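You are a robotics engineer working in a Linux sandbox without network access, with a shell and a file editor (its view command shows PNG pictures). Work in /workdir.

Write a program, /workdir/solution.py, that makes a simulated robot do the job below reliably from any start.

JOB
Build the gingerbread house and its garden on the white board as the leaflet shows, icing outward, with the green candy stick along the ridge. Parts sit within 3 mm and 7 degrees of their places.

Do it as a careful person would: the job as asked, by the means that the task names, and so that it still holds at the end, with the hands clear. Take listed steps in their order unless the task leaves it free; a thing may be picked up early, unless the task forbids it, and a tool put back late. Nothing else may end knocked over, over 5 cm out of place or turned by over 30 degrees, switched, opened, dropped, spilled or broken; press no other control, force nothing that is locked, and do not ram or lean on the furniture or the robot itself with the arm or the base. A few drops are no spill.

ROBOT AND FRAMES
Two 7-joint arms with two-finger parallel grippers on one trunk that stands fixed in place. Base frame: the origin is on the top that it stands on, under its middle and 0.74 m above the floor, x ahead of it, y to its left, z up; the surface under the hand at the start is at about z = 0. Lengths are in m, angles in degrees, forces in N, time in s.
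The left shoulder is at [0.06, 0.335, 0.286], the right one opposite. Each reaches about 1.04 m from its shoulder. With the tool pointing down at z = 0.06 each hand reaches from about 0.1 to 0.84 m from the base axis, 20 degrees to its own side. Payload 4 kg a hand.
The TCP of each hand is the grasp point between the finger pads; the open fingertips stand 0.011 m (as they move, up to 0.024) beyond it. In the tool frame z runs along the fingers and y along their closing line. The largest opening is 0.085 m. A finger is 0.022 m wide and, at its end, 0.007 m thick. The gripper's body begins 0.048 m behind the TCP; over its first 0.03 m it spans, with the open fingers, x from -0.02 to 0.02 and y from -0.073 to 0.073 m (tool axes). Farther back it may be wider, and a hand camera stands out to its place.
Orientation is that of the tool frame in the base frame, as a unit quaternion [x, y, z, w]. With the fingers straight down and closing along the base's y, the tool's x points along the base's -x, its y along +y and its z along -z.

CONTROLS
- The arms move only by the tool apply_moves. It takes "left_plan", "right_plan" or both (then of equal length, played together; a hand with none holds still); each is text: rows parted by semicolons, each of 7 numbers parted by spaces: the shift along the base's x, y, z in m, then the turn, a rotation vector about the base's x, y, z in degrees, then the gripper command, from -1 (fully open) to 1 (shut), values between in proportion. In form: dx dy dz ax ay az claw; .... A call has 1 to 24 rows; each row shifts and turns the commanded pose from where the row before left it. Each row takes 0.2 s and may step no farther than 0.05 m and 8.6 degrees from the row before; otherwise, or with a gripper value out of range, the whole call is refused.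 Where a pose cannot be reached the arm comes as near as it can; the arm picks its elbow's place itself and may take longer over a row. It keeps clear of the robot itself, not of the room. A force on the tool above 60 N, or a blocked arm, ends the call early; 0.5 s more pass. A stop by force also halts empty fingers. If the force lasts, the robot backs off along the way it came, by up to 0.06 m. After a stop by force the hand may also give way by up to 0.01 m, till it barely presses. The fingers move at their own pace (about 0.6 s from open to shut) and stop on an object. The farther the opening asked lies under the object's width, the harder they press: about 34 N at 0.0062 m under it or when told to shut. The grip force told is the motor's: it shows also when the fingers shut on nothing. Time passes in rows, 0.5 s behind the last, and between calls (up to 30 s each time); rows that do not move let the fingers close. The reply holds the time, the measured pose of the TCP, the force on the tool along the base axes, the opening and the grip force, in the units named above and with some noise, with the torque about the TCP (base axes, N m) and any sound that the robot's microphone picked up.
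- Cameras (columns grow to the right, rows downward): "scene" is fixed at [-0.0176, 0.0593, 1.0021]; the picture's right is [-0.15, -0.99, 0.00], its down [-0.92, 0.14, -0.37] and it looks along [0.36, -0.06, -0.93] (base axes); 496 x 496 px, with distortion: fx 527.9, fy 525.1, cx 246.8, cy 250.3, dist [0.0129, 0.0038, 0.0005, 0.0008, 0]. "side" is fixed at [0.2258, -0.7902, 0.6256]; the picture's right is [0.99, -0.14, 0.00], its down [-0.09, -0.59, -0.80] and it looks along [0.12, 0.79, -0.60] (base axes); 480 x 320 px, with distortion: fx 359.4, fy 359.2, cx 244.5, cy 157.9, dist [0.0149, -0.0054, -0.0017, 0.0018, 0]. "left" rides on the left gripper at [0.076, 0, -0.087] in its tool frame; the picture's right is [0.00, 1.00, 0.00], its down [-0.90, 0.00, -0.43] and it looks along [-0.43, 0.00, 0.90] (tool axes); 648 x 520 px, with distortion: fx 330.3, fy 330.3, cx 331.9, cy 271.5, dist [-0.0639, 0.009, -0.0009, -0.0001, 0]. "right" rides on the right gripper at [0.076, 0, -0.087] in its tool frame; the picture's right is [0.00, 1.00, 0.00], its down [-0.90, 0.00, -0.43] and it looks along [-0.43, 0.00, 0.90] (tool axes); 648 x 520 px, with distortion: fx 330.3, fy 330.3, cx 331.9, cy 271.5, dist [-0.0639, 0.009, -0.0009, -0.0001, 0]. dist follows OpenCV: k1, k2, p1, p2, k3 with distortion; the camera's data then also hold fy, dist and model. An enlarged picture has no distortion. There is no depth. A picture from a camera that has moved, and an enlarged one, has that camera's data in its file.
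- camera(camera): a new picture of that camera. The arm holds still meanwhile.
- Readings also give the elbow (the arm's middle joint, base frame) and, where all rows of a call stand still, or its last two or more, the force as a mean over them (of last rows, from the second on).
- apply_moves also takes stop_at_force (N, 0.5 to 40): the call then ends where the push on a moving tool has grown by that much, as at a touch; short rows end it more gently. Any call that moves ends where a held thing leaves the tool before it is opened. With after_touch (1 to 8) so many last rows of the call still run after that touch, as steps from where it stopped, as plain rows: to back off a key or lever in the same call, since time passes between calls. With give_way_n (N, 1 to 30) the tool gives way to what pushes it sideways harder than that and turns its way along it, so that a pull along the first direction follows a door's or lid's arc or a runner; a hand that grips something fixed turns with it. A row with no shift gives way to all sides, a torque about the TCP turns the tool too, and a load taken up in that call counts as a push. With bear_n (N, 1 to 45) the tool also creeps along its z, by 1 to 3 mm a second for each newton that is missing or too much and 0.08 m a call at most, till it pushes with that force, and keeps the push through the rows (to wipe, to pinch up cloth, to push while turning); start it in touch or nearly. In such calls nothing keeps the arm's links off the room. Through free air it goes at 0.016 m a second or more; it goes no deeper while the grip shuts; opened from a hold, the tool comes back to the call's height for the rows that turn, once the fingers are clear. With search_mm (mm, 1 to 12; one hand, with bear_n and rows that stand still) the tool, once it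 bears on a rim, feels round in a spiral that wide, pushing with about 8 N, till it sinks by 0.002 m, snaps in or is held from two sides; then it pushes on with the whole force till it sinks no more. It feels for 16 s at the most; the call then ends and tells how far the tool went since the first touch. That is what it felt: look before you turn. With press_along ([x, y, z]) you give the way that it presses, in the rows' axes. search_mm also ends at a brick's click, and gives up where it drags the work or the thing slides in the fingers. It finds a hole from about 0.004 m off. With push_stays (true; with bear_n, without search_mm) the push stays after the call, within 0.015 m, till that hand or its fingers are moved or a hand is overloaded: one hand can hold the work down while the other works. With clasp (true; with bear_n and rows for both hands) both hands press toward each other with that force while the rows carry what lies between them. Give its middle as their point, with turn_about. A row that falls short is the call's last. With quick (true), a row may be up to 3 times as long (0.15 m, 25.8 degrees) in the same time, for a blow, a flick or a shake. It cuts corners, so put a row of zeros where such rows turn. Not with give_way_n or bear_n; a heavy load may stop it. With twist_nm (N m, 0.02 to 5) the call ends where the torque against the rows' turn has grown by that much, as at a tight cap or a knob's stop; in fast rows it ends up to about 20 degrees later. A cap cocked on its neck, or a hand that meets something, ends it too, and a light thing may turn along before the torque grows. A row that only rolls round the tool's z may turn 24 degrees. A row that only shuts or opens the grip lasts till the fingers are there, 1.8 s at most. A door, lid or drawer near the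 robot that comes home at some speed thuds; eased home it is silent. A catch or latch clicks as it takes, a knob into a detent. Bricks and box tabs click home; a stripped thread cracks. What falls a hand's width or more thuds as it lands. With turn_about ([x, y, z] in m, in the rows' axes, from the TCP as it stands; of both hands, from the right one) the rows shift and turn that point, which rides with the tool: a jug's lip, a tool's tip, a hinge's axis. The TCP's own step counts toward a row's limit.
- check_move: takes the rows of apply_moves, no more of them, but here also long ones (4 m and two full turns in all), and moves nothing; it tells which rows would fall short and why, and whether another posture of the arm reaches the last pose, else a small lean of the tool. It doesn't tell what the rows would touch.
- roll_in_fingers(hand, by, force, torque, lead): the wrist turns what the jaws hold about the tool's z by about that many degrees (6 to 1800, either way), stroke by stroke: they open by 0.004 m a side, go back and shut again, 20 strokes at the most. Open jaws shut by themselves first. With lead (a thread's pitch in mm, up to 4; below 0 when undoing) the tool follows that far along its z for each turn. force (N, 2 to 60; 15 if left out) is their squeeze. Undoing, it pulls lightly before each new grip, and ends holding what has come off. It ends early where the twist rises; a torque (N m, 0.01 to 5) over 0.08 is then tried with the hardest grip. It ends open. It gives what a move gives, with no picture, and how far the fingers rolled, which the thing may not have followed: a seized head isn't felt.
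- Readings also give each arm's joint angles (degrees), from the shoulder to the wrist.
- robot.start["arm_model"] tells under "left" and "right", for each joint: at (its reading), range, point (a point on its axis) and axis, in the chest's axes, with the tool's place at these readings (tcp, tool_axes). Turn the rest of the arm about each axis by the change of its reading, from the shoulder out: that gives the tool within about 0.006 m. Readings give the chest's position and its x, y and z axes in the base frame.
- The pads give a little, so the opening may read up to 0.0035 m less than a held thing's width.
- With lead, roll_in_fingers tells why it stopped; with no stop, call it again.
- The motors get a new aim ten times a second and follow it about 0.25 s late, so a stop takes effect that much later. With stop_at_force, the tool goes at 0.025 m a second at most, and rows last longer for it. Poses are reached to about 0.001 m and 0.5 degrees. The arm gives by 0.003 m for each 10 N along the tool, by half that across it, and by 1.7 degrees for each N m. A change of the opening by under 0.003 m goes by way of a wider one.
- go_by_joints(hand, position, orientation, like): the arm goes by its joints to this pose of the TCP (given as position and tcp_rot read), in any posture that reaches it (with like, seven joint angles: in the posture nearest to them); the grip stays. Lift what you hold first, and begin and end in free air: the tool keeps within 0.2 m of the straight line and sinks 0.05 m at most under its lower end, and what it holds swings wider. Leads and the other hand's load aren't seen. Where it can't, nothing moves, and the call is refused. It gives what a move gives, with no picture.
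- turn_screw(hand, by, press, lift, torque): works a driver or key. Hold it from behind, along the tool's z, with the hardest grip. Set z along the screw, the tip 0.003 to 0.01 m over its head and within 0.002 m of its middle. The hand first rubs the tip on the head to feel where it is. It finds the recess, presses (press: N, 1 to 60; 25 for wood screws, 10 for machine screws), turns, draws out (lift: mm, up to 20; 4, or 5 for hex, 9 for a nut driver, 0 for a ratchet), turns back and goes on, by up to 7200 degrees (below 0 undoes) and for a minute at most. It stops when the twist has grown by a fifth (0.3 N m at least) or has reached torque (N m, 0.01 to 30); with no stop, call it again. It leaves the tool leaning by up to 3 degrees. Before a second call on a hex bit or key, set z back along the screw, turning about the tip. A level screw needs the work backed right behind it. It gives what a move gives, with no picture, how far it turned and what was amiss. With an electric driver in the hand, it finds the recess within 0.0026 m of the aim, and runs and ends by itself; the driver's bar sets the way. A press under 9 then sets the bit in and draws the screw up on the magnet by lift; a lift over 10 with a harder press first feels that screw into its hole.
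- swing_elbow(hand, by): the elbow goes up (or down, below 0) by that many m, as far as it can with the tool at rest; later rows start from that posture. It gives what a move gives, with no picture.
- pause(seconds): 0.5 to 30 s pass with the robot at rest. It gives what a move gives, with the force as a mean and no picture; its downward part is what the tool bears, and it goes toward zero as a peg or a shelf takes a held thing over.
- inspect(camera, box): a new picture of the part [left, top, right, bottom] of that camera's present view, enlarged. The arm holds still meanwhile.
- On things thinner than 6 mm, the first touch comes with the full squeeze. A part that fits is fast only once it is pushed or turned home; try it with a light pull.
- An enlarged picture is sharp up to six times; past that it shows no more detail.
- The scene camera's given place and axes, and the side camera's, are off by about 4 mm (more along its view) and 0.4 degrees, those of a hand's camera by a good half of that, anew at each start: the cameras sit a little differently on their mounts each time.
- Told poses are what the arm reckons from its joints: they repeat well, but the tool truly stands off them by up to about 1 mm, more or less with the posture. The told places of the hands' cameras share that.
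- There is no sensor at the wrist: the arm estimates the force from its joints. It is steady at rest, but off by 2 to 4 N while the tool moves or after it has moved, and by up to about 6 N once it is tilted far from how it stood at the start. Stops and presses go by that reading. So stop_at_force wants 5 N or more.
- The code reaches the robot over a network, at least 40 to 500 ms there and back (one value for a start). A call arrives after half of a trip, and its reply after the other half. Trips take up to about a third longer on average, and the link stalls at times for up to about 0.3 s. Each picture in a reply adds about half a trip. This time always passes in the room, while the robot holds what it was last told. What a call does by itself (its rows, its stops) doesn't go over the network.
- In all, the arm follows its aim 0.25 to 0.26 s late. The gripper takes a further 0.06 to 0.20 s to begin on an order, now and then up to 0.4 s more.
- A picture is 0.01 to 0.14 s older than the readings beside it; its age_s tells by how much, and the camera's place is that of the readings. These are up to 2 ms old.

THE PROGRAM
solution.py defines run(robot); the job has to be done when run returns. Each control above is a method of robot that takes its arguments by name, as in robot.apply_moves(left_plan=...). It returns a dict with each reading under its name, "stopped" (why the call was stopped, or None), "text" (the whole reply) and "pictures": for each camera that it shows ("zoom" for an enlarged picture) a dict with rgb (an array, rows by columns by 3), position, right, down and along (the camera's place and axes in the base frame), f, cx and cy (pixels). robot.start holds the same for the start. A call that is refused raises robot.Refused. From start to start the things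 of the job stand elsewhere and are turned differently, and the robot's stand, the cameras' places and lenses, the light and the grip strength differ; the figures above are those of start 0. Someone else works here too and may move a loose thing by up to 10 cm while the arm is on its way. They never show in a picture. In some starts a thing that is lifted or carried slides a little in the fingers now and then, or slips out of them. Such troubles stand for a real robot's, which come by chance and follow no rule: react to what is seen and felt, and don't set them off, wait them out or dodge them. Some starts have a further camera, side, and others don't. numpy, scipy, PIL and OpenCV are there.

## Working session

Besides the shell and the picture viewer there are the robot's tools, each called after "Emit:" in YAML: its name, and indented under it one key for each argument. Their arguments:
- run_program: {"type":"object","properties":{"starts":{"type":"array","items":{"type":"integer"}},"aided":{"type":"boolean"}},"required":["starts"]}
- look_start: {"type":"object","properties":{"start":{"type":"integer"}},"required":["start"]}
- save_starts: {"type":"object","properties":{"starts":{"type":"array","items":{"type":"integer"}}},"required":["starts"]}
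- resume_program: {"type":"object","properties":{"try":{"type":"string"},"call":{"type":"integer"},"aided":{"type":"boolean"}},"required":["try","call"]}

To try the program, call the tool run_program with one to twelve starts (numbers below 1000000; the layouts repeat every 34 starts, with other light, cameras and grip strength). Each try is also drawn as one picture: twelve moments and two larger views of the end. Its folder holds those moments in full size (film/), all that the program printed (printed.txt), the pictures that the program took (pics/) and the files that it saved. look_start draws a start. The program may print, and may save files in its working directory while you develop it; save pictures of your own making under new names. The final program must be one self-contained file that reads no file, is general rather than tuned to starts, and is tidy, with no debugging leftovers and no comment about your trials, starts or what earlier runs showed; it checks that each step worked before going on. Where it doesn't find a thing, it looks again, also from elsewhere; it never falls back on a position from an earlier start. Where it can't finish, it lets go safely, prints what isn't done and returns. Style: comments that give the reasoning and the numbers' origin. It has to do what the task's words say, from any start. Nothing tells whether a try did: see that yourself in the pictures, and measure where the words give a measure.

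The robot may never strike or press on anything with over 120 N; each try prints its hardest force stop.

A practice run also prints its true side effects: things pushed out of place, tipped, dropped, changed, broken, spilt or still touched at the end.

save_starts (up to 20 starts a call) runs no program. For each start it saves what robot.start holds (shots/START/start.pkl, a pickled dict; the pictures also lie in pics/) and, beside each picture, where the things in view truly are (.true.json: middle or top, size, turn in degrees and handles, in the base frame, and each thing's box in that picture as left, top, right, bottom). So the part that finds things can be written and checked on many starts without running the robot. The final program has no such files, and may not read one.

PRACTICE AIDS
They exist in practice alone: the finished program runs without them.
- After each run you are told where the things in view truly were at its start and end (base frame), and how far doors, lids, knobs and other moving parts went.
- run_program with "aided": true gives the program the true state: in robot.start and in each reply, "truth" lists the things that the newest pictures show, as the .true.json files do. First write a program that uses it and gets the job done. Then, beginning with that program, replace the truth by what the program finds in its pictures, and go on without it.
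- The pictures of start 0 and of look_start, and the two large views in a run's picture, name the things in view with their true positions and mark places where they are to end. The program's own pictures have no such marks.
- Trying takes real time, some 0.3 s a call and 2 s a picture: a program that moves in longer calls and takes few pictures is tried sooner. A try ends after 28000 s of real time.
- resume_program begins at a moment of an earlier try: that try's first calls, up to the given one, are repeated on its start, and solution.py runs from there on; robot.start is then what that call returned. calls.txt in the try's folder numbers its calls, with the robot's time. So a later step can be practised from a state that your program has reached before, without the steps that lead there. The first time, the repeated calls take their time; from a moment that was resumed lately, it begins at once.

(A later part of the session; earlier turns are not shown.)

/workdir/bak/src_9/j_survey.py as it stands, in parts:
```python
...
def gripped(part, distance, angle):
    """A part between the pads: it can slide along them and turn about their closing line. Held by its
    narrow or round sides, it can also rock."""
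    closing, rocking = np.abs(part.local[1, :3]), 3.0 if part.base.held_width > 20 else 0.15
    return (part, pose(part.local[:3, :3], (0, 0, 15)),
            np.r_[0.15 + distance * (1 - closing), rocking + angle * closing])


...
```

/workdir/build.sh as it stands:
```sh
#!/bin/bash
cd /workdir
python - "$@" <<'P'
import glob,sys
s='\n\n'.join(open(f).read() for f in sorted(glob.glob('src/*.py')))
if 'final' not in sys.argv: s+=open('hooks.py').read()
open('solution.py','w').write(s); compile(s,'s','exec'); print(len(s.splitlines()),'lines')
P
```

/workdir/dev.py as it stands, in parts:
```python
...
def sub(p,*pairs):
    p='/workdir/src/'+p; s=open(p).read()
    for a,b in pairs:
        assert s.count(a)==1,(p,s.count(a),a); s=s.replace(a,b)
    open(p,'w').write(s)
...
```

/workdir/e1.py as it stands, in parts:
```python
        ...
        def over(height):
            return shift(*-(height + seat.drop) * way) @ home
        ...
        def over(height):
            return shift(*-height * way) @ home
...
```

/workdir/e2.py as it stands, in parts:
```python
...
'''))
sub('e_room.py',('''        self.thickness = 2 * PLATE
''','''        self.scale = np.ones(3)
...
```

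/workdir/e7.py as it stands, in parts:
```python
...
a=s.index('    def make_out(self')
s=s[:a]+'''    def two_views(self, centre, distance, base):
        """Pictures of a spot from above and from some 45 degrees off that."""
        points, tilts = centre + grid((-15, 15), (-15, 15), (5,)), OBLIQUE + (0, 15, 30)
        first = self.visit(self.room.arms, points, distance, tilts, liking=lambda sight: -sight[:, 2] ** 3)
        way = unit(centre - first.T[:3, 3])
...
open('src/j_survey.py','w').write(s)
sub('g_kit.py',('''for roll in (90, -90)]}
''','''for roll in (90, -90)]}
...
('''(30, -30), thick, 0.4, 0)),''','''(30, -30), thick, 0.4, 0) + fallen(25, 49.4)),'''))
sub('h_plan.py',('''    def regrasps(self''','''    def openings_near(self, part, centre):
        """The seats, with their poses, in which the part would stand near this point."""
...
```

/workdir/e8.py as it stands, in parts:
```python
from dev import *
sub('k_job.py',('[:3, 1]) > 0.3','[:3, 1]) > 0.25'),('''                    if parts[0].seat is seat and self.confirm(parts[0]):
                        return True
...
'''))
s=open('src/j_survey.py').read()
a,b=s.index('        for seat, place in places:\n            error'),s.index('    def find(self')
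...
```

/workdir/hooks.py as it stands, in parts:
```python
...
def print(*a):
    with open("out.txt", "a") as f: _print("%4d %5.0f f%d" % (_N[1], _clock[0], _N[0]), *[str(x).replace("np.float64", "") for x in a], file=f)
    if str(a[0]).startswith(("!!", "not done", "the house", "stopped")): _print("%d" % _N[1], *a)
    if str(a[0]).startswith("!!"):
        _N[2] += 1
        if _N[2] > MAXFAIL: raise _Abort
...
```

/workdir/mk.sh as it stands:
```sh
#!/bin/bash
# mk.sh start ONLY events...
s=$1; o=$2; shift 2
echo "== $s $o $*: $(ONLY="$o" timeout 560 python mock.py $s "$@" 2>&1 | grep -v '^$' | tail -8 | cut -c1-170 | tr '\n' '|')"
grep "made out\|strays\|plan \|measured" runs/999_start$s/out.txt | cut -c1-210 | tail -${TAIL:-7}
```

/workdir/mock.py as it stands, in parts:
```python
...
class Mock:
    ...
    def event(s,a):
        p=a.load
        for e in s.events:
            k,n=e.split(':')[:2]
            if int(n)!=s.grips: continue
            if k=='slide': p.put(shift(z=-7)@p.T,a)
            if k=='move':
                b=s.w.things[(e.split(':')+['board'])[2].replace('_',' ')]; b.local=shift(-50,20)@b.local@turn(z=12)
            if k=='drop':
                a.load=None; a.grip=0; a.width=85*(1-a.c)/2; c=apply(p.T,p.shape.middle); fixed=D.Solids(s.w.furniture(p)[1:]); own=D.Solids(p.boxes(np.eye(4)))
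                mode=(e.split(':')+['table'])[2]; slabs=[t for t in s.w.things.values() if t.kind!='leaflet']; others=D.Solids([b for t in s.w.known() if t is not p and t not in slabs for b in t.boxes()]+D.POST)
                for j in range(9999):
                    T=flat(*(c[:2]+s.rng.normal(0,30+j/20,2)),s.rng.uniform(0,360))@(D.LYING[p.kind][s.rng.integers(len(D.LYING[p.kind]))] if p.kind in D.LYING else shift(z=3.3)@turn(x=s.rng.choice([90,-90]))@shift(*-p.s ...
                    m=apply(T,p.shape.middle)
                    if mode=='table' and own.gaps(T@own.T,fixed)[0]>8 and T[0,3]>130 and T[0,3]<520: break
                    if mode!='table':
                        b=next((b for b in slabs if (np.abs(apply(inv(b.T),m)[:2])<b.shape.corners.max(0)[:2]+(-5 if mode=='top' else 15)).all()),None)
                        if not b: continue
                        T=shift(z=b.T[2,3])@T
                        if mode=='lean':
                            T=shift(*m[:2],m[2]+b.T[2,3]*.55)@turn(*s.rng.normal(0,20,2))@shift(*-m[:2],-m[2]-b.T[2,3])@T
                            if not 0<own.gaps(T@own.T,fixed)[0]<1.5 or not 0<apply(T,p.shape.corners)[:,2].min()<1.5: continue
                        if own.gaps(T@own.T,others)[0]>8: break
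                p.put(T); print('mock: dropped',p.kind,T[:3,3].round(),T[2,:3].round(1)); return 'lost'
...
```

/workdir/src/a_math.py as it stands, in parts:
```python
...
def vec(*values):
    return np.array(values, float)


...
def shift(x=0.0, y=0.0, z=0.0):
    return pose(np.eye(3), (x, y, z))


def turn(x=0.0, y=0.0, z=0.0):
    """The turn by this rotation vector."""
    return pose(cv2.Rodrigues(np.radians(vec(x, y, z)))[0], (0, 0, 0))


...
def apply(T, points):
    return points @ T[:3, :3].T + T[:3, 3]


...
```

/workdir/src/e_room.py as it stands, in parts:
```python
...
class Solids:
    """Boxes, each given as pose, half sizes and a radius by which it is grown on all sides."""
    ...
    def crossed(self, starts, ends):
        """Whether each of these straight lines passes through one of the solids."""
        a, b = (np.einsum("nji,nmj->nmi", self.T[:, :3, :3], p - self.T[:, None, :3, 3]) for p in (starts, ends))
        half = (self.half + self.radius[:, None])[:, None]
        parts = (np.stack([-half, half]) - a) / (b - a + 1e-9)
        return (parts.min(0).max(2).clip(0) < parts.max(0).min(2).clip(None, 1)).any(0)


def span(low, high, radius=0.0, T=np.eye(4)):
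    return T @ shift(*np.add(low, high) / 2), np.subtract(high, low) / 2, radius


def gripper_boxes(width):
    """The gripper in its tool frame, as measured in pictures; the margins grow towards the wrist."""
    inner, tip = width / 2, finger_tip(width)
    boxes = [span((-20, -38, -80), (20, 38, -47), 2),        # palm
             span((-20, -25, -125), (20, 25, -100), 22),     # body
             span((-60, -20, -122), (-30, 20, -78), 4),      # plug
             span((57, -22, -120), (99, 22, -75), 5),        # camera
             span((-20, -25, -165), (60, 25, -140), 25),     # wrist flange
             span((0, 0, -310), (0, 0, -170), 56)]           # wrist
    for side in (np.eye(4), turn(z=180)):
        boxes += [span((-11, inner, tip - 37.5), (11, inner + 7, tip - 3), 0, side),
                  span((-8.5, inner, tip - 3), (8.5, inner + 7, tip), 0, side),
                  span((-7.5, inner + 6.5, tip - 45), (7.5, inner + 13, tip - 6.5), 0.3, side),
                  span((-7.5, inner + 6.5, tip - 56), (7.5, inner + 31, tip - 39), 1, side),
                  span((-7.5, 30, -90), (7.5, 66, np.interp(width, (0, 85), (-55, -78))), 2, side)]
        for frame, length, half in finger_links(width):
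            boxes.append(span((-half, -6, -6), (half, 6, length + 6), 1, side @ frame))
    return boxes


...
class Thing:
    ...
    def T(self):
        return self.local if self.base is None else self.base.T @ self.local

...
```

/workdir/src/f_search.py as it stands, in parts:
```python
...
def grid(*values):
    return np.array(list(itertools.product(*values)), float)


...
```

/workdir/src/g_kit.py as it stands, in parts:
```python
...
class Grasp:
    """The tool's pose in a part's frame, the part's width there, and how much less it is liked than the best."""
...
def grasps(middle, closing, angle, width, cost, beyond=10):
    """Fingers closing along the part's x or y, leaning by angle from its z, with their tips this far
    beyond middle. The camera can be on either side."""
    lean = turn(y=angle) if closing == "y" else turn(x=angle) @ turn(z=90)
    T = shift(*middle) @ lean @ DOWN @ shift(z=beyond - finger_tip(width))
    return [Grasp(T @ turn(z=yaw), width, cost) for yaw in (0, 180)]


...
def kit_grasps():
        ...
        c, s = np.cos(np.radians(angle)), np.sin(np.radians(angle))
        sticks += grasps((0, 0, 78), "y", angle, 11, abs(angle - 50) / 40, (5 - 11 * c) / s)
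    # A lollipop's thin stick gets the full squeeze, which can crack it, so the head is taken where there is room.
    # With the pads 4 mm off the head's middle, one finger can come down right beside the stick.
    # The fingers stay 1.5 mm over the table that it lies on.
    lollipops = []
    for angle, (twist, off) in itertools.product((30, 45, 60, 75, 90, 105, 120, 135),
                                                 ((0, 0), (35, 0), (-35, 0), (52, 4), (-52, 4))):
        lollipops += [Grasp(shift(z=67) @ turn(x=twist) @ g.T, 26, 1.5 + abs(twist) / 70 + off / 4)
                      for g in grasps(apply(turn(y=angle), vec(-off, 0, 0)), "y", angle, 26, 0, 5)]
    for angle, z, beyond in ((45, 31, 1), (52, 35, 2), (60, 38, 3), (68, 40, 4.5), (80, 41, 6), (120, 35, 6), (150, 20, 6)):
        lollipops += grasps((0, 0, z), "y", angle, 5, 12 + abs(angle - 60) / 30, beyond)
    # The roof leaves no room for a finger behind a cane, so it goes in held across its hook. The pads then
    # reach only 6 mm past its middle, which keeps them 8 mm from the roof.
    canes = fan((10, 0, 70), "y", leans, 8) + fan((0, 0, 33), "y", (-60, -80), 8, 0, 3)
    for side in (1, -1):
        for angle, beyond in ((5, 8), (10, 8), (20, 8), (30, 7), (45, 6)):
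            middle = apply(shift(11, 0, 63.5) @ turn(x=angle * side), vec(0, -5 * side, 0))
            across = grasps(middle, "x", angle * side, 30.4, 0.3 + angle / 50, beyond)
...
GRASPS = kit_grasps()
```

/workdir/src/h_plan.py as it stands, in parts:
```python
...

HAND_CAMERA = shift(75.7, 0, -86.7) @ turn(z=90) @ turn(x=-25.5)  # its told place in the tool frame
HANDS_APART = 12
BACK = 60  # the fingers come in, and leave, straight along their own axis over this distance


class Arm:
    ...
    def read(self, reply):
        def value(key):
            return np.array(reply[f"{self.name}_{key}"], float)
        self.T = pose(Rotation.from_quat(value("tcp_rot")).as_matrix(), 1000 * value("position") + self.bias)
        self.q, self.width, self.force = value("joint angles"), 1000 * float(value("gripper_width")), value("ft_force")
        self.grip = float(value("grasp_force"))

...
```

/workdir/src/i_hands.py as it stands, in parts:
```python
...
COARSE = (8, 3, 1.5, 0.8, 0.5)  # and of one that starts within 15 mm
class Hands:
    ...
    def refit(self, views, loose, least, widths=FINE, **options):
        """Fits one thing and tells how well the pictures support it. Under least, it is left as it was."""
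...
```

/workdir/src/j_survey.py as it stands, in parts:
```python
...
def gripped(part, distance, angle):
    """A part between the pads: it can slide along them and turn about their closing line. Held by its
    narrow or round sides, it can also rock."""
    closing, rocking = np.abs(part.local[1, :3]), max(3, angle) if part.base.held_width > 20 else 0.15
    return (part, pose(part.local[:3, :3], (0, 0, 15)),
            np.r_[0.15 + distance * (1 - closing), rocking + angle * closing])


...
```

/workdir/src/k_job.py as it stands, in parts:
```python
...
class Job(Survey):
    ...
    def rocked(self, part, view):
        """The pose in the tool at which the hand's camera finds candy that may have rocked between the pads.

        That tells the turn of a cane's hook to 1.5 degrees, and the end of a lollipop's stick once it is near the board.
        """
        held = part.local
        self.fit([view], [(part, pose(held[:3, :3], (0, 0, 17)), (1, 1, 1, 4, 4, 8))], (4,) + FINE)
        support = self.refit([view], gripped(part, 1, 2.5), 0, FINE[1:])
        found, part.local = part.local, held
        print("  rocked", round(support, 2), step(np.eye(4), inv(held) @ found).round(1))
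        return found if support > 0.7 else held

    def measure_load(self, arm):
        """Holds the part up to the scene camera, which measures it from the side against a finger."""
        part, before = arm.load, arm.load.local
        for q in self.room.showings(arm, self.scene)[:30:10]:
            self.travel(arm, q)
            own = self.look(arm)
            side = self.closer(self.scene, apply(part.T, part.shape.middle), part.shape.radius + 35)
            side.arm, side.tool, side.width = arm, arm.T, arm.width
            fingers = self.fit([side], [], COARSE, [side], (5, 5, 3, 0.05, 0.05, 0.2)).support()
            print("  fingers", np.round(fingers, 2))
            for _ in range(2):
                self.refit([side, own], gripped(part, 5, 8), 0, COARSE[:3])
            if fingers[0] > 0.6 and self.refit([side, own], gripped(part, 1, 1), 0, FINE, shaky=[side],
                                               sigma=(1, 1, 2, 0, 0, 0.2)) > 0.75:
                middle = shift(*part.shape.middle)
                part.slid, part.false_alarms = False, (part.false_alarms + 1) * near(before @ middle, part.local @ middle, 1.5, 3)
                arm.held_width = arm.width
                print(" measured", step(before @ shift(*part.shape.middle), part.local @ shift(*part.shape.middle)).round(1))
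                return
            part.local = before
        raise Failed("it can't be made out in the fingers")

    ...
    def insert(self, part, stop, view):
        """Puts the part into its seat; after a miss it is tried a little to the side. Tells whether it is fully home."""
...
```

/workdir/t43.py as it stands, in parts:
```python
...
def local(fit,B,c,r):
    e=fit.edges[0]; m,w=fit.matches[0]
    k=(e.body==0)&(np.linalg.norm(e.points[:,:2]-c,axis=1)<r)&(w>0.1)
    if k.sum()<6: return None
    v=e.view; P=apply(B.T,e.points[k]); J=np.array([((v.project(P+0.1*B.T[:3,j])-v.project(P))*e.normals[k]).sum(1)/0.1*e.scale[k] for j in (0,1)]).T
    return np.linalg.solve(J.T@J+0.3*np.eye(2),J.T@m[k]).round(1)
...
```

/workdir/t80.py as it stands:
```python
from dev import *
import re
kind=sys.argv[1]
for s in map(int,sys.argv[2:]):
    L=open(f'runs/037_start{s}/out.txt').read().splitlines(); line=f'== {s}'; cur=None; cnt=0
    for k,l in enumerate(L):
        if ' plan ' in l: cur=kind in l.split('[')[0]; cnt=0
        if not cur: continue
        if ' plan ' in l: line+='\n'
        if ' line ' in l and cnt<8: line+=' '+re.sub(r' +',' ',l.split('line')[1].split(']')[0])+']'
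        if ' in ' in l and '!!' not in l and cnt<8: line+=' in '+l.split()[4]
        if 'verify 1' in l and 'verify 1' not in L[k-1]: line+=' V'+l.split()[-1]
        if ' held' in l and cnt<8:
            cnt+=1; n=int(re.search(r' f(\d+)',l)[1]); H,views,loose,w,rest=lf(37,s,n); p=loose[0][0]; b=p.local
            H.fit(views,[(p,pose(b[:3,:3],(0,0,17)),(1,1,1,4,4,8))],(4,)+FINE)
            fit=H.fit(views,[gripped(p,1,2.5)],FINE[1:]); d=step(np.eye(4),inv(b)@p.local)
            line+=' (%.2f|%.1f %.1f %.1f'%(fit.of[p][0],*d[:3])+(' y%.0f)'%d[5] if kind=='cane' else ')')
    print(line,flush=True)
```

```bash
cd /workdir; export OMP_NUM_THREADS=1; python - <<'E'
s=open('mock.py').read()
s=s.replace("""            if k=='move':""","""            if k=='twist':
                t=float((e.split(':')+['14'])[2]); p.local=p.local@shift(11)@turn(z=t)@shift(-11); a.width-=t*t/200
            if k=='move':""")
open('mock.py','w').write(s)
E
(TAIL=12 ./mk.sh 3 cane twist:1:14 twist:2:-14 > o1.txt &  TAIL=12 ./mk.sh 5 cane twist:1:5 twist:2:-6 > o2.txt; wait); cat o1.txt o2.txt; grep "hook\|rocked\|verify" runs/999_start3/out.txt runs/999_start5/out.txt
```

```text
== 3 cane twist:1:14 twist:2:-14: 44 !! left cane: it has slid in the fingers|74 !! right cane: it has slid in the fingers|mock: collision left -1.6 at 152|128 the house and its garden are built|mock 3 clock 215 bad []|
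  30    65 f11 plan left cane 1.3 [('leave', 'left', 'left cane')] 8 [ 0.  0. -1.] [10.  0. 61.]
  49   103 f20  measured [-0.5 -1.9 -0.7  1.3  0.  -0.5]
  49   103 f20 plan left cane 0.6 [('leave', 'left', 'left cane')] 7.248183109096985 [ 0.    0.02 -1.  ] [10.  1. 60.]
  63   121 f28 plan right cane 0.4 [('leave', 'left', 'right cane')] 8 [ 0.  0. -1.] [10.  0. 61.]
  78   139 f37  measured [-0.2 -1.5  0.7  1.   0.5  0.3]
  78   139 f37 plan right cane 0.3 [('leave', 'left', 'right cane')] 7.2638951381527015 [-0.01 -0.02 -1.  ] [10. -1. 61.]
  91   153 f45 plan lollipop 2.3 [('leave', 'left', 'lollipop')] 26 [-0.71  0.   -0.71] [-4.  0. 63.]
 104   172 f50  measured [-0.4 -0.2  1.3  0.7  0.4 -0.5]
 104   172 f50 plan lollipop 0.3 [('leave', 'left', 'lollipop')] 24.364867782745275 [-0.7   0.01 -0.71] [-3.  0. 65.]
== 5 cane twist:1:5 twist:2:-6: 142 the house and its garden are built|mock 5 clock 257 bad []|
  27    57 f10 plan left cane 0.5 [('leave', 'right', 'left cane')] 8 [ 0.  0. -1.] [10.  0. 61.]
  48    85 f21 plan right cane 0.8 [('leave', 'right', 'right cane')] 8 [ 0.  0. -1.] [10.  0. 61.]
  75   119 f32  strays []
  76   119 f32  strays []
  80   128 f32  strays []
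  83   130 f32  strays [((3.4), array([346.,  86.,  15.])), ((3.4), array([397.,  92.,  15.]))]
  89   144 f32  strays [((1.2), array([  98., -417.,   15.]))]
 101   174 f52  made out lollipop [1. 1. 1. 1. 1. 1. 1. 1. 1.] [  53. -449.    3.] [-0.92  0.37  0.15]
 101   174 f52 plan lollipop 4.3 [('leave', 'right', 'lollipop')] 26 [-0.5  -0.5  -0.71] [-2. -2. 63.]
 117   205 f57  measured [-0.3 -0.1  1.   0.2 -0.3  0.5]
 117   205 f57 plan lollipop 0.1 [('leave', 'right', 'lollipop')] 24.533392199397152 [-0.5  -0.5  -0.71] [-2. -2. 64.]
runs/999_start3/out.txt:  58   117 f26   rocked 0.98 [ 0.   0.1 -1.   0.9 -0.5 10.8]
runs/999_start3/out.txt:  59   117 f26   hook -10.9 -10.9
runs/999_start3/out.txt:  63   121 f28  verify 1 [ 0.  -0.   0.  -0.   0.   0.3]
runs/999_start3/out.txt:  63   121 f28  verify 1 [ 0.  -0.   0.  -0.   0.   0.3]
runs/999_start3/out.txt:  86   149 f43   rocked 1.0 [  0.1   0.6   0.4  -0.8   0.4 -12.7]
runs/999_start3/out.txt:  87   149 f43   hook 12.7 12.7
runs/999_start3/out.txt:  91   153 f45  verify 1 [ 0.   0.1  0.  -0.1  0.  -0.2]
runs/999_start3/out.txt:  91   153 f45  verify 1 [ 0.   0.1  0.  -0.1  0.  -0.2]
runs/999_start3/out.txt: 115   186 f56  verify 1 [ 0.1 -0.2 -0.   0.2  0.1 -0. ]
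runs/999_start3/out.txt: 115   186 f56  verify 1 [ 0.1 -0.2 -0.   0.2  0.1 -0. ]
runs/999_start5/out.txt:  43    82 f19   rocked 0.97 [ 1.1  0.5  0.3  1.  -0.4  3.5]
runs/999_start5/out.txt:  44    82 f19   hook -3.5 -3.5
runs/999_start5/out.txt:  48    85 f21  verify 1 [-0.   0.  -0.   0.1 -0.1 -0.3]
runs/999_start5/out.txt:  48    85 f21  verify 1 [-0.   0.  -0.   0.1 -0.1 -0.3]
runs/999_start5/out.txt:  64   108 f30   rocked 0.95 [ 1.5  1.1  0.3  0.1 -0.7 -4.6]
runs/999_start5/out.txt:  65   108 f30   hook 4.6 4.6
runs/999_start5/out.txt:  69   112 f32  verify 1 [0.1 0.1 0.  0.  0.1 0.3]
runs/999_start5/out.txt:  69   112 f32  verify 1 [0.1 0.1 0.  0.  0.1 0.3]
runs/999_start5/out.txt: 128   216 f63  verify 1 [ 0.5 -0.1 -0.1  0.   0.7  0. ]
runs/999_start5/out.txt: 128   216 f63  verify 1 [ 0.5 -0.1 -0.1  0.   0.7  0. ]
```

```bash
cd /workdir; export OMP_NUM_THREADS=1; python - <<'E'
s=open('mock.py').read()
s=s.replace("""            if int(n)!=s.grips: continue
""","""            if n=='c':
                if p.kind!='cane' or hasattr(p,'tw'): continue
                p.tw=1
            elif int(n)!=s.grips: continue
""")
open('mock.py','w').write(s)
E
(timeout 570 python mock.py 3 twist:c:15 > o1.txt 2>&1 &  timeout 570 python mock.py 11 twist:c:-15 > o2.txt 2>&1; wait); cat o1.txt o2.txt; for s in 3 11; do sed -n '/plan .* cane/,$p' runs/999_start$s/out.txt | grep "hook\|rocked\|verify\|plan\|measured\|!!" | cut -c1-200; done
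```

```text
mock: collision left -6.3 at 339
289 !! left cane: it has slid in the fingers
319 !! right cane: it has slid in the fingers
397 the house and its garden are built
mock 3 clock 635 bad [('candy stick', np.float64(4.4), [array([-25.1,  25.4, 107.2])])]
mock: collision left -6.7 at 381
322 !! left cane: it has slid in the fingers
381 !! right cane: it has slid in the fingers
458 !! lollipop: it lies differently than it seemed from afar
492 the house and its garden are built
mock 11 clock 808 bad [('lollipop', np.float64(14.4), [array([107. , -52.6,  27.3])])]
 277   428 f113 plan left cane 1.3 [('leave', 'right', 'left cane')] 30.4 [ 0.   -0.34 -0.94] [11.  2. 54.]
 289   450 f118 !! left cane: it has slid in the fingers
 293   454 f122  measured [  0.1   0.1   0.4  -4.9   0.4 -13.2]
 293   454 f122 plan left cane 1.5 [('leave', 'right', 'left cane')] 29.188114182775813 [-0.09 -0.34 -0.94] [11.  2. 54.]
 301   465 f128   rocked 1.0 [-0.  -0.1  0.4 -0.4  0.1  1.4]
 304   468 f130  verify 1 [ 0.  -0.   0.1 -0.1  0.1  0.7]
 304   468 f130  verify 1 [ 0.  -0.   0.1 -0.1  0.1  0.7]
 304   468 f130 plan right cane 1.5 [('leave', 'left', 'right cane')] 30.4 [ 0.    0.17 -0.98] [11. -3. 54.]
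 319   499 f135 !! right cane: it has slid in the fingers
 323   504 f139  measured [ -0.2  -0.1   0.6   2.2   0.1 -14.2]
 323   504 f139 plan right cane 2.4 [('leave', 'left', 'a hole of the small rack'), ('take', 'left', 'a hole of the small rack'), ('leave', 'left', 'right cane')] 29.191718386954747 [ 0.04  0.17 -0.99
 332   518 f145   rocked 1.0 [ 0.5  0.8  0.7  0.3 -0.3  0.1]
 335   521 f147  verify 1 [0.  0.1 0.  0.1 0.1 0.2]
 335   521 f147  verify 1 [0.  0.1 0.  0.1 0.1 0.2]
 335   521 f147 plan right cane 0.9 [('leave', 'left', 'right cane')] 30.4 [ 0.    0.34 -0.94] [11. -2. 54.]
 351   542 f156   rocked 1.0 [ 0.7  1.3  0.4  0.7 -0.7 -0.5]
 354   544 f158  verify 1 [ 0.   0.1  0.  -0.1  0.  -0.2]
 354   544 f158  verify 1 [ 0.   0.1  0.  -0.1  0.  -0.2]
 354   544 f158 plan lollipop 2.4 [('leave', 'right', 'lollipop')] 26 [-0.97  0.   -0.26] [-5.  0. 66.]
 370   575 f163  measured [-0.2  0.   0.8 -0.5  0.   0.1]
 370   575 f163 plan lollipop 0.7 [('leave', 'right', 'lollipop')] 24.364898287275338 [-0.97 -0.01 -0.26] [-4. -0. 66.]
 383   599 f169  verify 1 [ 0.3 -0.1 -0.   0.4  0.   0. ]
 383   599 f169  verify 1 [ 0.3 -0.1 -0.   0.4  0.   0. ]
 309   493 f123 plan left cane 2.1 [('leave', 'left', 'left cane')] 30.4 [ 0.   -0.17 -0.98] [11.  3. 54.]
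 322   520 f128 !! left cane: it has slid in the fingers
 326   525 f132  measured [-0.1 -0.   0.4  2.4  0.  14.3]
 326   525 f132 plan left cane 4.3 [('leave', 'left', 'a hole of the small rack'), ('take', 'left', 'a hole of the small rack'), ('leave', 'left', 'left cane')] 29.19303988425577 [ 0.04 -0.17 -0.98] [
 337   549 f138   rocked 0.99 [-0.3  2.6  0.4  1.5  0.2 -1.9]
 340   552 f140  verify 1 [-0.3 -0.1  0.   0.1 -0.4 -0.4]
 340   552 f140  verify 1 [-0.3 -0.1  0.   0.1 -0.4 -0.4]
 340   552 f140 plan left cane 2.1 [('leave', 'left', 'left cane')] 30.4 [ 0.   -0.17 -0.98] [11.  3. 54.]
 361   599 f149   rocked 1.0 [ 0.1  2.2 -0.3  1.5 -0.1 -0.7]
 364   601 f151  verify 1 [ 0.   0.1  0.1 -0.1  0.2 -0.1]
 364   601 f151  verify 1 [ 0.   0.1  0.1 -0.1  0.2 -0.1]
 364   601 f151 plan right cane 1.5 [('leave', 'right', 'right cane')] 30.4 [ 0.    0.5  -0.87] [11. -1. 55.]
 381   641 f156 !! right cane: it has slid in the fingers
 386   647 f160  measured [-0.2 -0.1  0.3  7.  -0.  12. ]
 386   647 f160 plan right cane 0.8 [('leave', 'right', 'right cane')] 29.193613334385702 [-0.12  0.49 -0.87] [11. -1. 55.]
 395   660 f166   rocked 1.0 [-0.2  0.3  0.4  0.4  0.3 -3. ]
 396   660 f166   hook 3.0 3.0
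 400   664 f168  verify 1 [-0.1  0.1  0.1 -0.4 -0.1 -0.7]
 400   664 f168  verify 1 [-0.1  0.1  0.1 -0.4 -0.1 -0.7]
 424   699 f182 plan lollipop 4.2 [('leave', 'right', 'lollipop')] 26 [-0.71  0.41 -0.58] [-4.  2. 64.]
 437   719 f187  measured [ 5.5 -9.  -8.5 27.1  1.3 15.7]
 437   719 f187 plan lollipop 0.6 [('leave', 'right', 'lollipop')] 24.53330650282922 [-0.66  0.72 -0.23] [-3.  3. 66.]
 454   751 f197  verify 2 [  6.2  -1.7   0.5  -3.8 -12.6  -0. ]
 454   751 f197 plan lollipop 1.7 [('leave', 'right', 'lollipop')] 26 [-0.71  0.   -0.71] [-4.  0. 63.]
 458   753 f199 !! lollipop: it lies differently than it seemed from afar
 464   762 f199 plan lollipop 1.9 [('leave', 'right', 'lollipop')] 26 [-0.71  0.   -0.71] [-4.  0. 63.]
 483   791 f207  verify 1 [ 0.  -0.1 -0.   0.1  0.1  0. ]
 483   791 f207  verify 1 [ 0.  -0.1 -0.   0.1  0.1  0. ]
```

```bash
cd /workdir; awk '$1>=400 && $1<=454' runs/999_start11/out.txt | cut -c1-200; python - <<'E'
import cv2,numpy as np
ims=[cv2.imread('/workdir/runs/999_start11/fits/%03d.jpg'%n) for n in (185,187)]
im=np.vstack(ims); cv2.imwrite('/workdir/m.png',cv2.resize(im,None,fx=.7,fy=.7,interpolation=cv2.INTER_AREA))
E
```

```text
 400   664 f167   refit board 1.0 560 [-0.1  0.1 -0.3  0.  -0.   0. ]
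 400   664 f168   refit cane 1.0 202 [-0.  -0.1  0.1 -0.4 -0.1 -0.7]
 400   664 f168  verify 1 [-0.1  0.1  0.1 -0.4 -0.1 -0.7]
 400   664 f168  verify 1 [-0.1  0.1  0.1 -0.4 -0.1 -0.7]
 405   670 f168 over board 0.94 0.94 [1. 0.]
 405   670 f168 over large rack 1.0 1.0 [1. 0.]
 405   670 f168 over small rack 1.0 1.0 [2. 0.]
 405   670 f168 over leaflet 1.0 1.0 [1. 0.]
 406   670 f168  strays []
 407   670 f168  strays []
 411   679 f168  strays []
 414   682 f168  strays []
 417   688 f168  strays [((1.5), array([ 231., -515.,   15.]))]
 424   699 f169   refit small rack 1.0 722 [ 0.3  0.1  0.5 -0.1 -0.1 -0.1]
 424   699 f170   refit small rack 1.0 1121 [-0.3 -0.1 -0.2 -0.1  0.   0. ]
 424   699 f182  made out lollipop [1. 1. 1. 1. 1. 1.] [ 280. -520.    2.] [0.99 0.07 0.16]
 424   699 f182 plan lollipop 4.2 [('leave', 'right', 'lollipop')] 26 [-0.71  0.41 -0.58] [-4.  2. 64.]
 428   703 f183   refit lollipop 1.0 167 [-0.9 -0.6 -0.3 -0.   0.1 -0. ]
 430   707 f183  at [0. 0. 0. 0. 0. 0.]
 431   708 f183  grip 26.0 20.0 24.5 7.0
 437   719 f184   fingers [  1.   194.94]
 437   719 f185   refit lollipop 0.72 259 [ 13.1 -21.2 -20.6  26.3   2.9  13.8]
 437   719 f186   refit lollipop 0.7 249 [ 0.9 -0.8 -1.4  0.8 -1.8  1.4]
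 437   719 f187   refit lollipop 0.76 254 [ 0.1 -0.1 -0.3  0.2 -0.1  0.1]
 437   719 f187  measured [ 5.5 -9.  -8.5 27.1  1.3 15.7]
 437   719 f187 plan lollipop 0.6 [('leave', 'right', 'lollipop')] 24.53330650282922 [-0.66  0.72 -0.23] [-3.  3. 66.]
 441   729 f188   refit board 0.99 386 [ 0.2  0.4 -0.1  0.2 -0.1 -0.1]
 441   729 f189   refit board 1.0 381 [ 0.2  0.2  0.2  0.  -0.  -0.2]
 441   729 f190  held 0.7 134 0.3 1.8 False
 444   733 f190   line [0 0 0] [ 0.  0. -0.]
 446   735 f190  in -1.0 [-0.  0.  1. -0. -0.  0.]
 446   735 f191  held 1.0 91 0.2 1.7 False
 449   738 f192   refit board 0.98 443 [-0.2  0.3 -0.5  0.2  0.2  0.2]
 449   738 f193   refit lollipop 0.71 201 [ 0.1 -0.1 -0.   0.2 -0.2  0. ]
 454   751 f194   refit board 0.97 256 [-0.1 -1.3 -1.4 -0.5 -0.2  0.6]
 454   751 f195   refit lollipop 0.71 379 [-0.3 -0.7 -0.2 -0.6  0.4  0.3]
 454   751 f196   refit lollipop 0.86 377 [ 14.9  -4.4  -8.5  -3.8 -12.6  -0. ]
 454   751 f197   refit lollipop 0.2 482 [ 7.7 -0.6  3.6 -2.5 -8.9  0.3]
 454   751 f197  verify 2 [  6.2  -1.7   0.5  -3.8 -12.6  -0. ]
 454   751 f197 plan lollipop 1.7 [('leave', 'right', 'lollipop')] 26 [-0.71  0.   -0.71] [-4.  0. 63.]
```

View /workdir/m.png

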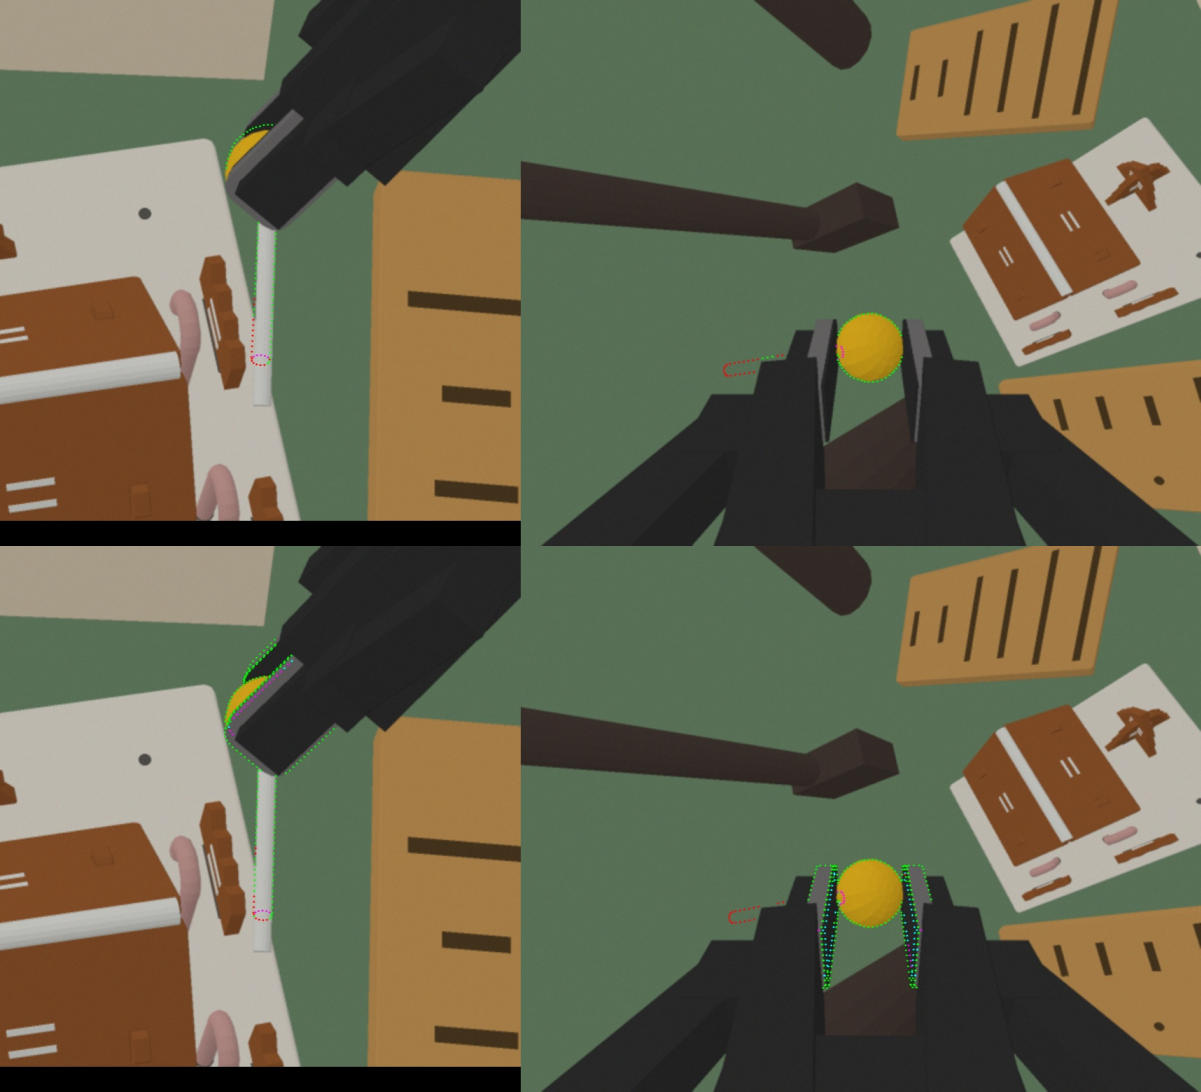

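```bash
cd /workdir; export OMP_NUM_THREADS=1; python - <<'E'
from dev import *
sub('h_plan.py',('''HAND_CAMERA = shift(75.7, 0, -86.7) @ turn(z=90) @ turn(x=-25.5)  # its told place in the tool frame
''',''))
sub('e_room.py',('''def gripper_boxes(width):''','''HAND_CAMERA = shift(75.7, 0, -86.7) @ turn(z=90) @ turn(x=-25.5)  # its told place in the tool frame


def gripper_boxes(width):'''))
sub('k_job.py',('''            for _ in range(2):
                self.refit([side, own], gripped(part, 5, 8), 0, COARSE[:3])
''','''            # A search over a wide range can stray, so it has to do better than the pose that was expected.
            expected = self.refit([side, own], gripped(part, 1, 2), 0) + 0.02, part.local
            part.local = before
            for _ in range(2):
                self.refit([side, own], gripped(part, 5, 8), 0, COARSE[:3])
            searched = self.refit([side, own], gripped(part, 1, 2), 0), part.local
            part.local = max(expected, searched, key=lambda item: item[0])[1]
'''))
E
python - <<'E'
import sys; sys.path.insert(0,'/workdir')
from dev import *
for g in GRASPS['lollipop']:
    if g.width<20: continue
    eye=(g.T@HAND_CAMERA)[:3,3]
    S=Solids([(g.T@T,h,r) for T,h,r in gripper_boxes(25)[6:]]+[span((-10,-10,57),(10,10,77))])
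    pts=grid([0],[0],range(0,41,10)); c=apply(inv(g.T@HAND_CAMERA),pts); 
    print(g.T[:3,2].round(2),round(g.cost,1),'cam z %.0f'%eye[2],S.crossed(np.tile(eye,(5,1)),pts).astype(int), (330*c[0,:2]/c[0,2]).round())
E
```

```text
[-0.5   0.   -0.87] 1.5 cam z 196 [1 1 1 1 1] [-0. 48.]
[-0.5   0.   -0.87] 1.5 cam z 121 [0 0 0 0 0] [  0. -64.]
[-0.5   0.5  -0.71] 2.0 cam z 173 [1 1 1 1 1] [-69.  49.]
[-0.5   0.5  -0.71] 2.0 cam z 111 [0 0 0 0 0] [ 80. -47.]
[-0.5  -0.5  -0.71] 2.0 cam z 173 [1 1 1 1 1] [69. 49.]
[-0.5  -0.5  -0.71] 2.0 cam z 111 [0 0 0 0 0] [-80. -47.]
[-0.5   0.68 -0.53] 3.2 cam z 148 [0 0 0 1 1] [-102.   57.]
[-0.5   0.68 -0.53] 3.2 cam z 101 [0 0 0 0 0] [116. -33.]
[-0.5  -0.68 -0.53] 3.2 cam z 148 [0 0 0 1 1] [102.  57.]
[-0.5  -0.68 -0.53] 3.2 cam z 101 [0 0 0 0 0] [-116.  -33.]
[-0.71  0.   -0.71] 1.5 cam z 195 [1 1 1 1 1] [-0. 78.]
[-0.71  0.   -0.71] 1.5 cam z 88 [0 0 0 0 0] [  0. -89.]
[-0.71  0.41 -0.58] 2.0 cam z 172 [1 1 1 1 1] [-71.  75.]
[-0.71  0.41 -0.58] 2.0 cam z 84 [0 0 0 0 0] [ 87. -65.]
[-0.71 -0.41 -0.58] 2.0 cam z 172 [1 1 1 1 1] [71. 75.]
[-0.71 -0.41 -0.58] 2.0 cam z 84 [0 0 0 0 0] [-87. -65.]
[-0.71  0.56 -0.44] 3.2 cam z 148 [1 1 1 1 1] [-103.   79.]
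[-0.71  0.56 -0.44] 3.2 cam z 82 [0 0 0 0 0] [124. -46.]
[-0.71 -0.56 -0.44] 3.2 cam z 148 [1 1 1 1 1] [103.  79.]
[-0.71 -0.56 -0.44] 3.2 cam z 82 [0 0 0 0 0] [-124.  -46.]
[-0.87  0.   -0.5 ] 1.5 cam z 185 [0 0 0 1 1] [ -0. 109.]
[-0.87  0.   -0.5 ] 1.5 cam z 54 [0 0 0 0 0] [   0. -109.]
[-0.87  0.29 -0.41] 2.0 cam z 164 [1 1 1 1 1] [-73. 103.]
[-0.87  0.29 -0.41] 2.0 cam z 57 [0 0 0 0 0] [ 96. -80.]
[-0.87 -0.29 -0.41] 2.0 cam z 164 [1 1 1 1 1] [ 73. 103.]
[-0.87 -0.29 -0.41] 2.0 cam z 57 [0 0 0 0 0] [-96. -80.]
[-0.87  0.39 -0.31] 3.2 cam z 142 [1 1 1 1 1] [-106.  100.]
[-0.87  0.39 -0.31] 3.2 cam z 61 [0 0 0 0 0] [134. -56.]
[-0.87 -0.39 -0.31] 3.2 cam z 142 [1 1 1 1 1] [106. 100.]
[-0.87 -0.39 -0.31] 3.2 cam z 61 [0 0 0 0 0] [-134.  -56.]
[-0.97  0.   -0.26] 1.5 cam z 167 [0 0 0 0 0] [ -0. 142.]
[-0.97  0.   -0.26] 1.5 cam z 21 [0 0 0 0 0] [   0. -123.]
[-0.97  0.15 -0.21] 2.0 cam z 149 [1 1 1 1 1] [-77. 130.]
[-0.97  0.15 -0.21] 2.0 cam z 30 [0 0 0 0 0] [107. -87.]
[-0.97 -0.15 -0.21] 2.0 cam z 149 [1 1 1 1 1] [ 77. 130.]
[-0.97 -0.15 -0.21] 2.0 cam z 30 [0 0 0 0 0] [-107.  -87.]
[-0.97  0.2  -0.16] 3.2 cam z 131 [1 1 1 1 1] [-111.  122.]
[-0.97  0.2  -0.16] 3.2 cam z 41 [0 0 0 0 0] [147. -59.]
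[-0.97 -0.2  -0.16] 3.2 cam z 131 [1 1 1 1 1] [111. 122.]
[-0.97 -0.2  -0.16] 3.2 cam z 41 [0 0 0 0 0] [-147.  -59.]
[-1.  0. -0.] 1.5 cam z 143 [0 0 0 0 0] [ -0. 175.]
[-1.  0. -0.] 1.5 cam z -9 [0 0 0 0 0] [   0. -125.]
[-1.  0. -0.] 2.0 cam z 129 [1 1 1 1 1] [-84. 157.]
[-1.  0. -0.] 2.0 cam z 5 [0 0 0 0 0] [121. -84.]
[-1. -0. -0.] 2.0 cam z 129 [1 1 1 1 1] [ 84. 157.]
[-1. -0. -0.] 2.0 cam z 5 [0 0 0 0 0] [-121.  -84.]
[-1.  0. -0.] 3.2 cam z 116 [1 1 1 1 1] [-118.  142.]
[-1.  0. -0.] 3.2 cam z 23 [0 0 0 0 0] [161. -55.]
[-1. -0. -0.] 3.2 cam z 116 [1 1 1 1 1] [118. 142.]
[-1. -0. -0.] 3.2 cam z 23 [0 0 0 0 0] [-161.  -55.]
[-0.97  0.    0.26] 1.5 cam z 113 [0 0 0 0 0] [ -0. 209.]
[-0.97  0.    0.26] 1.5 cam z -33 [0 0 0 0 0] [   0. -110.]
[-0.97 -0.15  0.21] 2.0 cam z 104 [1 1 1 1 1] [-92. 184.]
[-0.97 -0.15  0.21] 2.0 cam z -15 [0 0 0 0 0] [137. -68.]
[-0.97  0.15  0.21] 2.0 cam z 104 [1 1 1 1 1] [ 92. 184.]
[-0.97  0.15  0.21] 2.0 cam z -15 [0 0 0 0 0] [-137.  -68.]
[-0.97 -0.2   0.16] 3.2 cam z 98 [1 1 1 1 1] [-127.  161.]
[-0.97 -0.2   0.16] 3.2 cam z 8 [0 0 0 0 0] [175. -40.]
[-0.97  0.2   0.16] 3.2 cam z 98 [1 1 1 1 1] [127. 161.]
[-0.97  0.2   0.16] 3.2 cam z 8 [0 0 0 0 0] [-175.  -40.]
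[-0.87  0.    0.5 ] 1.5 cam z 80 [0 0 0 0 0] [ -0. 241.]
[-0.87  0.    0.5 ] 1.5 cam z -51 [0 0 0 0 0] [  0. -69.]
[-0.87 -0.29  0.41] 2.0 cam z 77 [1 1 1 1 1] [-103.  207.]
[-0.87 -0.29  0.41] 2.0 cam z -30 [0 0 0 0 0] [153. -33.]
[-0.87  0.29  0.41] 2.0 cam z 77 [1 1 1 1 1] [103. 207.]
[-0.87  0.29  0.41] 2.0 cam z -30 [0 0 0 0 0] [-153.  -33.]
[-0.87 -0.39  0.31] 3.2 cam z 77 [1 1 1 1 1] [-138.  176.]
[-0.87 -0.39  0.31] 3.2 cam z -4 [0 0 0 0 0] [189. -15.]
[-0.87  0.39  0.31] 3.2 cam z 77 [1 1 1 1 1] [138. 176.]
[-0.87  0.39  0.31] 3.2 cam z -4 [0 0 0 0 0] [-189.  -15.]
[-0.71  0.    0.71] 1.5 cam z 46 [0 0 0 0 0] [ -0. 268.]
[-0.71  0.    0.71] 1.5 cam z -61 [0 0 0 0 0] [0. 2.]
[-0.71 -0.41  0.58] 2.0 cam z 50 [1 1 1 1 1] [-116.  224.]
[-0.71 -0.41  0.58] 2.0 cam z -38 [0 0 0 0 0] [166.  19.]
[-0.71  0.41  0.58] 2.0 cam z 50 [1 1 1 1 1] [116. 224.]
[-0.71  0.41  0.58] 2.0 cam z -38 [0 0 0 0 0] [-166.   19.]
[-0.71 -0.56  0.44] 3.2 cam z 56 [1 1 1 1 1] [-150.  186.]
[-0.71 -0.56  0.44] 3.2 cam z -10 [0 0 0 0 0] [199.  20.]
[-0.71  0.56  0.44] 3.2 cam z 56 [1 1 1 1 1] [150. 186.]
[-0.71  0.56  0.44] 3.2 cam z -10 [0 0 0 0 0] [-199.   20.]
```

```bash
cd /workdir; export OMP_NUM_THREADS=1; python - <<'E'
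from dev import *
sub('j_survey.py',("max(3, angle) if part.base.held_width > 20","3.0 if part.base.held_width > 20"))
sub('g_kit.py',('''        lollipops += [Grasp(shift(z=67) @ turn(x=twist) @ g.T, 26, 1.5 + abs(twist) / 70 + off / 4)
                      for g in grasps(apply(turn(y=angle), vec(-off, 0, 0)), "y", angle, 26, 0, 5)]
''','''        over, under = (Grasp(shift(z=67) @ turn(x=twist) @ g.T, 26, 1.5 + abs(twist) / 70 + off / 4)
                       for g in grasps(apply(turn(y=angle), vec(-off, 0, 0)), "y", angle, 26, 0, 5))
        over.cost += 0.7 * (twist != 0 or angle < 60)  # the head or a finger then hides the stick from the camera
        lollipops += [over, under]
'''))
E
(python t80.py lollipop 104 110 116 119 > o1.txt & python t80.py lollipop 123 128 132 135 > o2.txt; wait); cat o1.txt o2.txt
```

```text
== 104

 (0.75|-8.3 -7.2 -0.3)  [0 0 0] in 16.9 (0.83|0.6 4.6 -1.0) (0.77|-8.0 -6.7 -0.4)  [2.2 0. 0. ] in 16.6 (0.85|1.7 5.1 -0.7) (0.66|0.1 -8.2 -0.6)  [-1.1 1.9 0. ] in 16.6 (0.84|1.9 5.6 -0.6) (0.56|1.5 -0.9 -0.9)  [-1.1 -1.9 0. ] in 15.8 (0.62|0.1 -7.9 -0.1)
 (1.00|0.3 -0.2 -0.1)  [0 0 0] in -0.4 (1.00|-0.7 -1.1 -0.4)

 (0.92|-0.9 -0.2 -1.1)  [0 0 0] in 1.7 (0.92|-3.6 -0.6 0.4) V]
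== 110

 (0.99|-0.5 -0.1 0.5)  [0 0 0] in -0.7 (0.99|1.7 -0.1 0.1)

 (0.94|0.7 0.0 -0.2)  [0 0 0] in 1.9 (0.97|0.7 -0.2 0.0) V]
== 116

 (1.00|-1.1 0.1 -1.0)  [0 0 0] in 1.7 (0.92|-1.0 0.0 -1.0) V]
== 119

 (0.96|-0.6 -0.5 -0.5)  [0 0 0] in 0.9 (0.96|0.2 0.0 -0.5) V]
== 123

 (0.92|-0.9 0.1 -0.3)  [0 0 0] in 2.0 (0.86|-4.7 -0.2 -0.1) V]
== 128

 (0.96|-1.4 -0.1 1.8)  [0 0 0] in -0.7 (0.99|-0.5 -0.1 0.9)

 (1.00|-0.1 -0.1 0.2)  [0 0 0] in 1.5 (1.00|-3.2 0.1 0.3) V] V]
== 132

 (0.96|-0.4 -2.6 0.1)  [0 0 0] in 16.5 (0.91|0.7 -2.8 -0.5) (0.96|0.6 -3.1 0.4)  [2.2 0. 0. ] in 16.2 (0.90|2.8 -3.2 0.3) (0.96|2.4 -3.6 0.6)  [-1.1 1.9 0. ] in 2.2 (0.88|-5.6 -0.9 -0.4) V]
== 135

 (0.94|-0.2 -0.2 -0.0)  [0 0 0] in 1.3 (0.83|-1.7 -0.3 -0.1) V]
 (0.98|1.5 1.5 0.1)  [0 0 0] in 1.6 (0.92|8.0 1.1 0.6) V]
```

```bash
cd /workdir; export OMP_NUM_THREADS=1; python - <<'E'
from dev import *
sub('k_job.py',("return found if support > 0.7 else held","return found if support > 0.75 else held"))
E
./build.sh; (TAIL=6 ./mk.sh 11 lollipop > o1.txt &  TAIL=8 ./mk.sh 28 lollipop,cane slide:1 > o2.txt; wait); cat o1.txt o2.txt
```

```text
2620 lines
== 11 lollipop : 128 the house and its garden are built|mock 11 clock 214 bad []|
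  87   154 f32  strays []
  90   159 f32  strays [((1.7), array([ 223., -513.,   15.]))]
  96   166 f56  made out lollipop [1.   1.   1.   1.   1.   1.   1.   1.   1.   1.   0.94] [ 280. -520.    3.] [0.98 0.09 0.15]
  96   166 f56 plan lollipop 4.9 [('leave', 'right', 'lollipop')] 26 [-0.71  0.41 -0.58] [-4.  2. 64.]
 109   188 f63  measured [-0.1  0.1  0.4 -1.4 -1.2 -1.3]
 109   188 f63 plan lollipop 0.2 [('leave', 'right', 'lollipop')] 24.530485485835626 [-0.69  0.43 -0.58] [-3.  2. 64.]
== 28 lollipop,cane slide:1: mock: collision right -2.5 at 178|114 the house and its garden are built|mock 28 clock 215 bad [('left cane', np.float64(8.0), [array([ 16. , -58. ,  25.3]), array([-66.4, -58.1,  17.4])])]|
  28    55 f11 plan left cane 0.8 [('leave', 'right', 'left cane')] 8 [ 0.  0. -1.] [10.  0. 61.]
  47    82 f22 plan right cane 1.4 [('leave', 'left', 'right cane')] 30.4 [ 0.   -0.34 -0.94] [11.  2. 54.]
  72   127 f33 plan lollipop 13.5 [('leave', 'right', 'lollipop')] 5 [-0.87  0.   -0.5 ] [-2.  0. 37.]
  89   166 f40  measured [-0.1 -0.   0.9  0.   0.3  0. ]
  89   166 f40 plan lollipop 0.5 [('leave', 'right', 'lollipop')] 4.89137982160459 [-0.86  0.   -0.5 ] [-1.  0. 37.]
```

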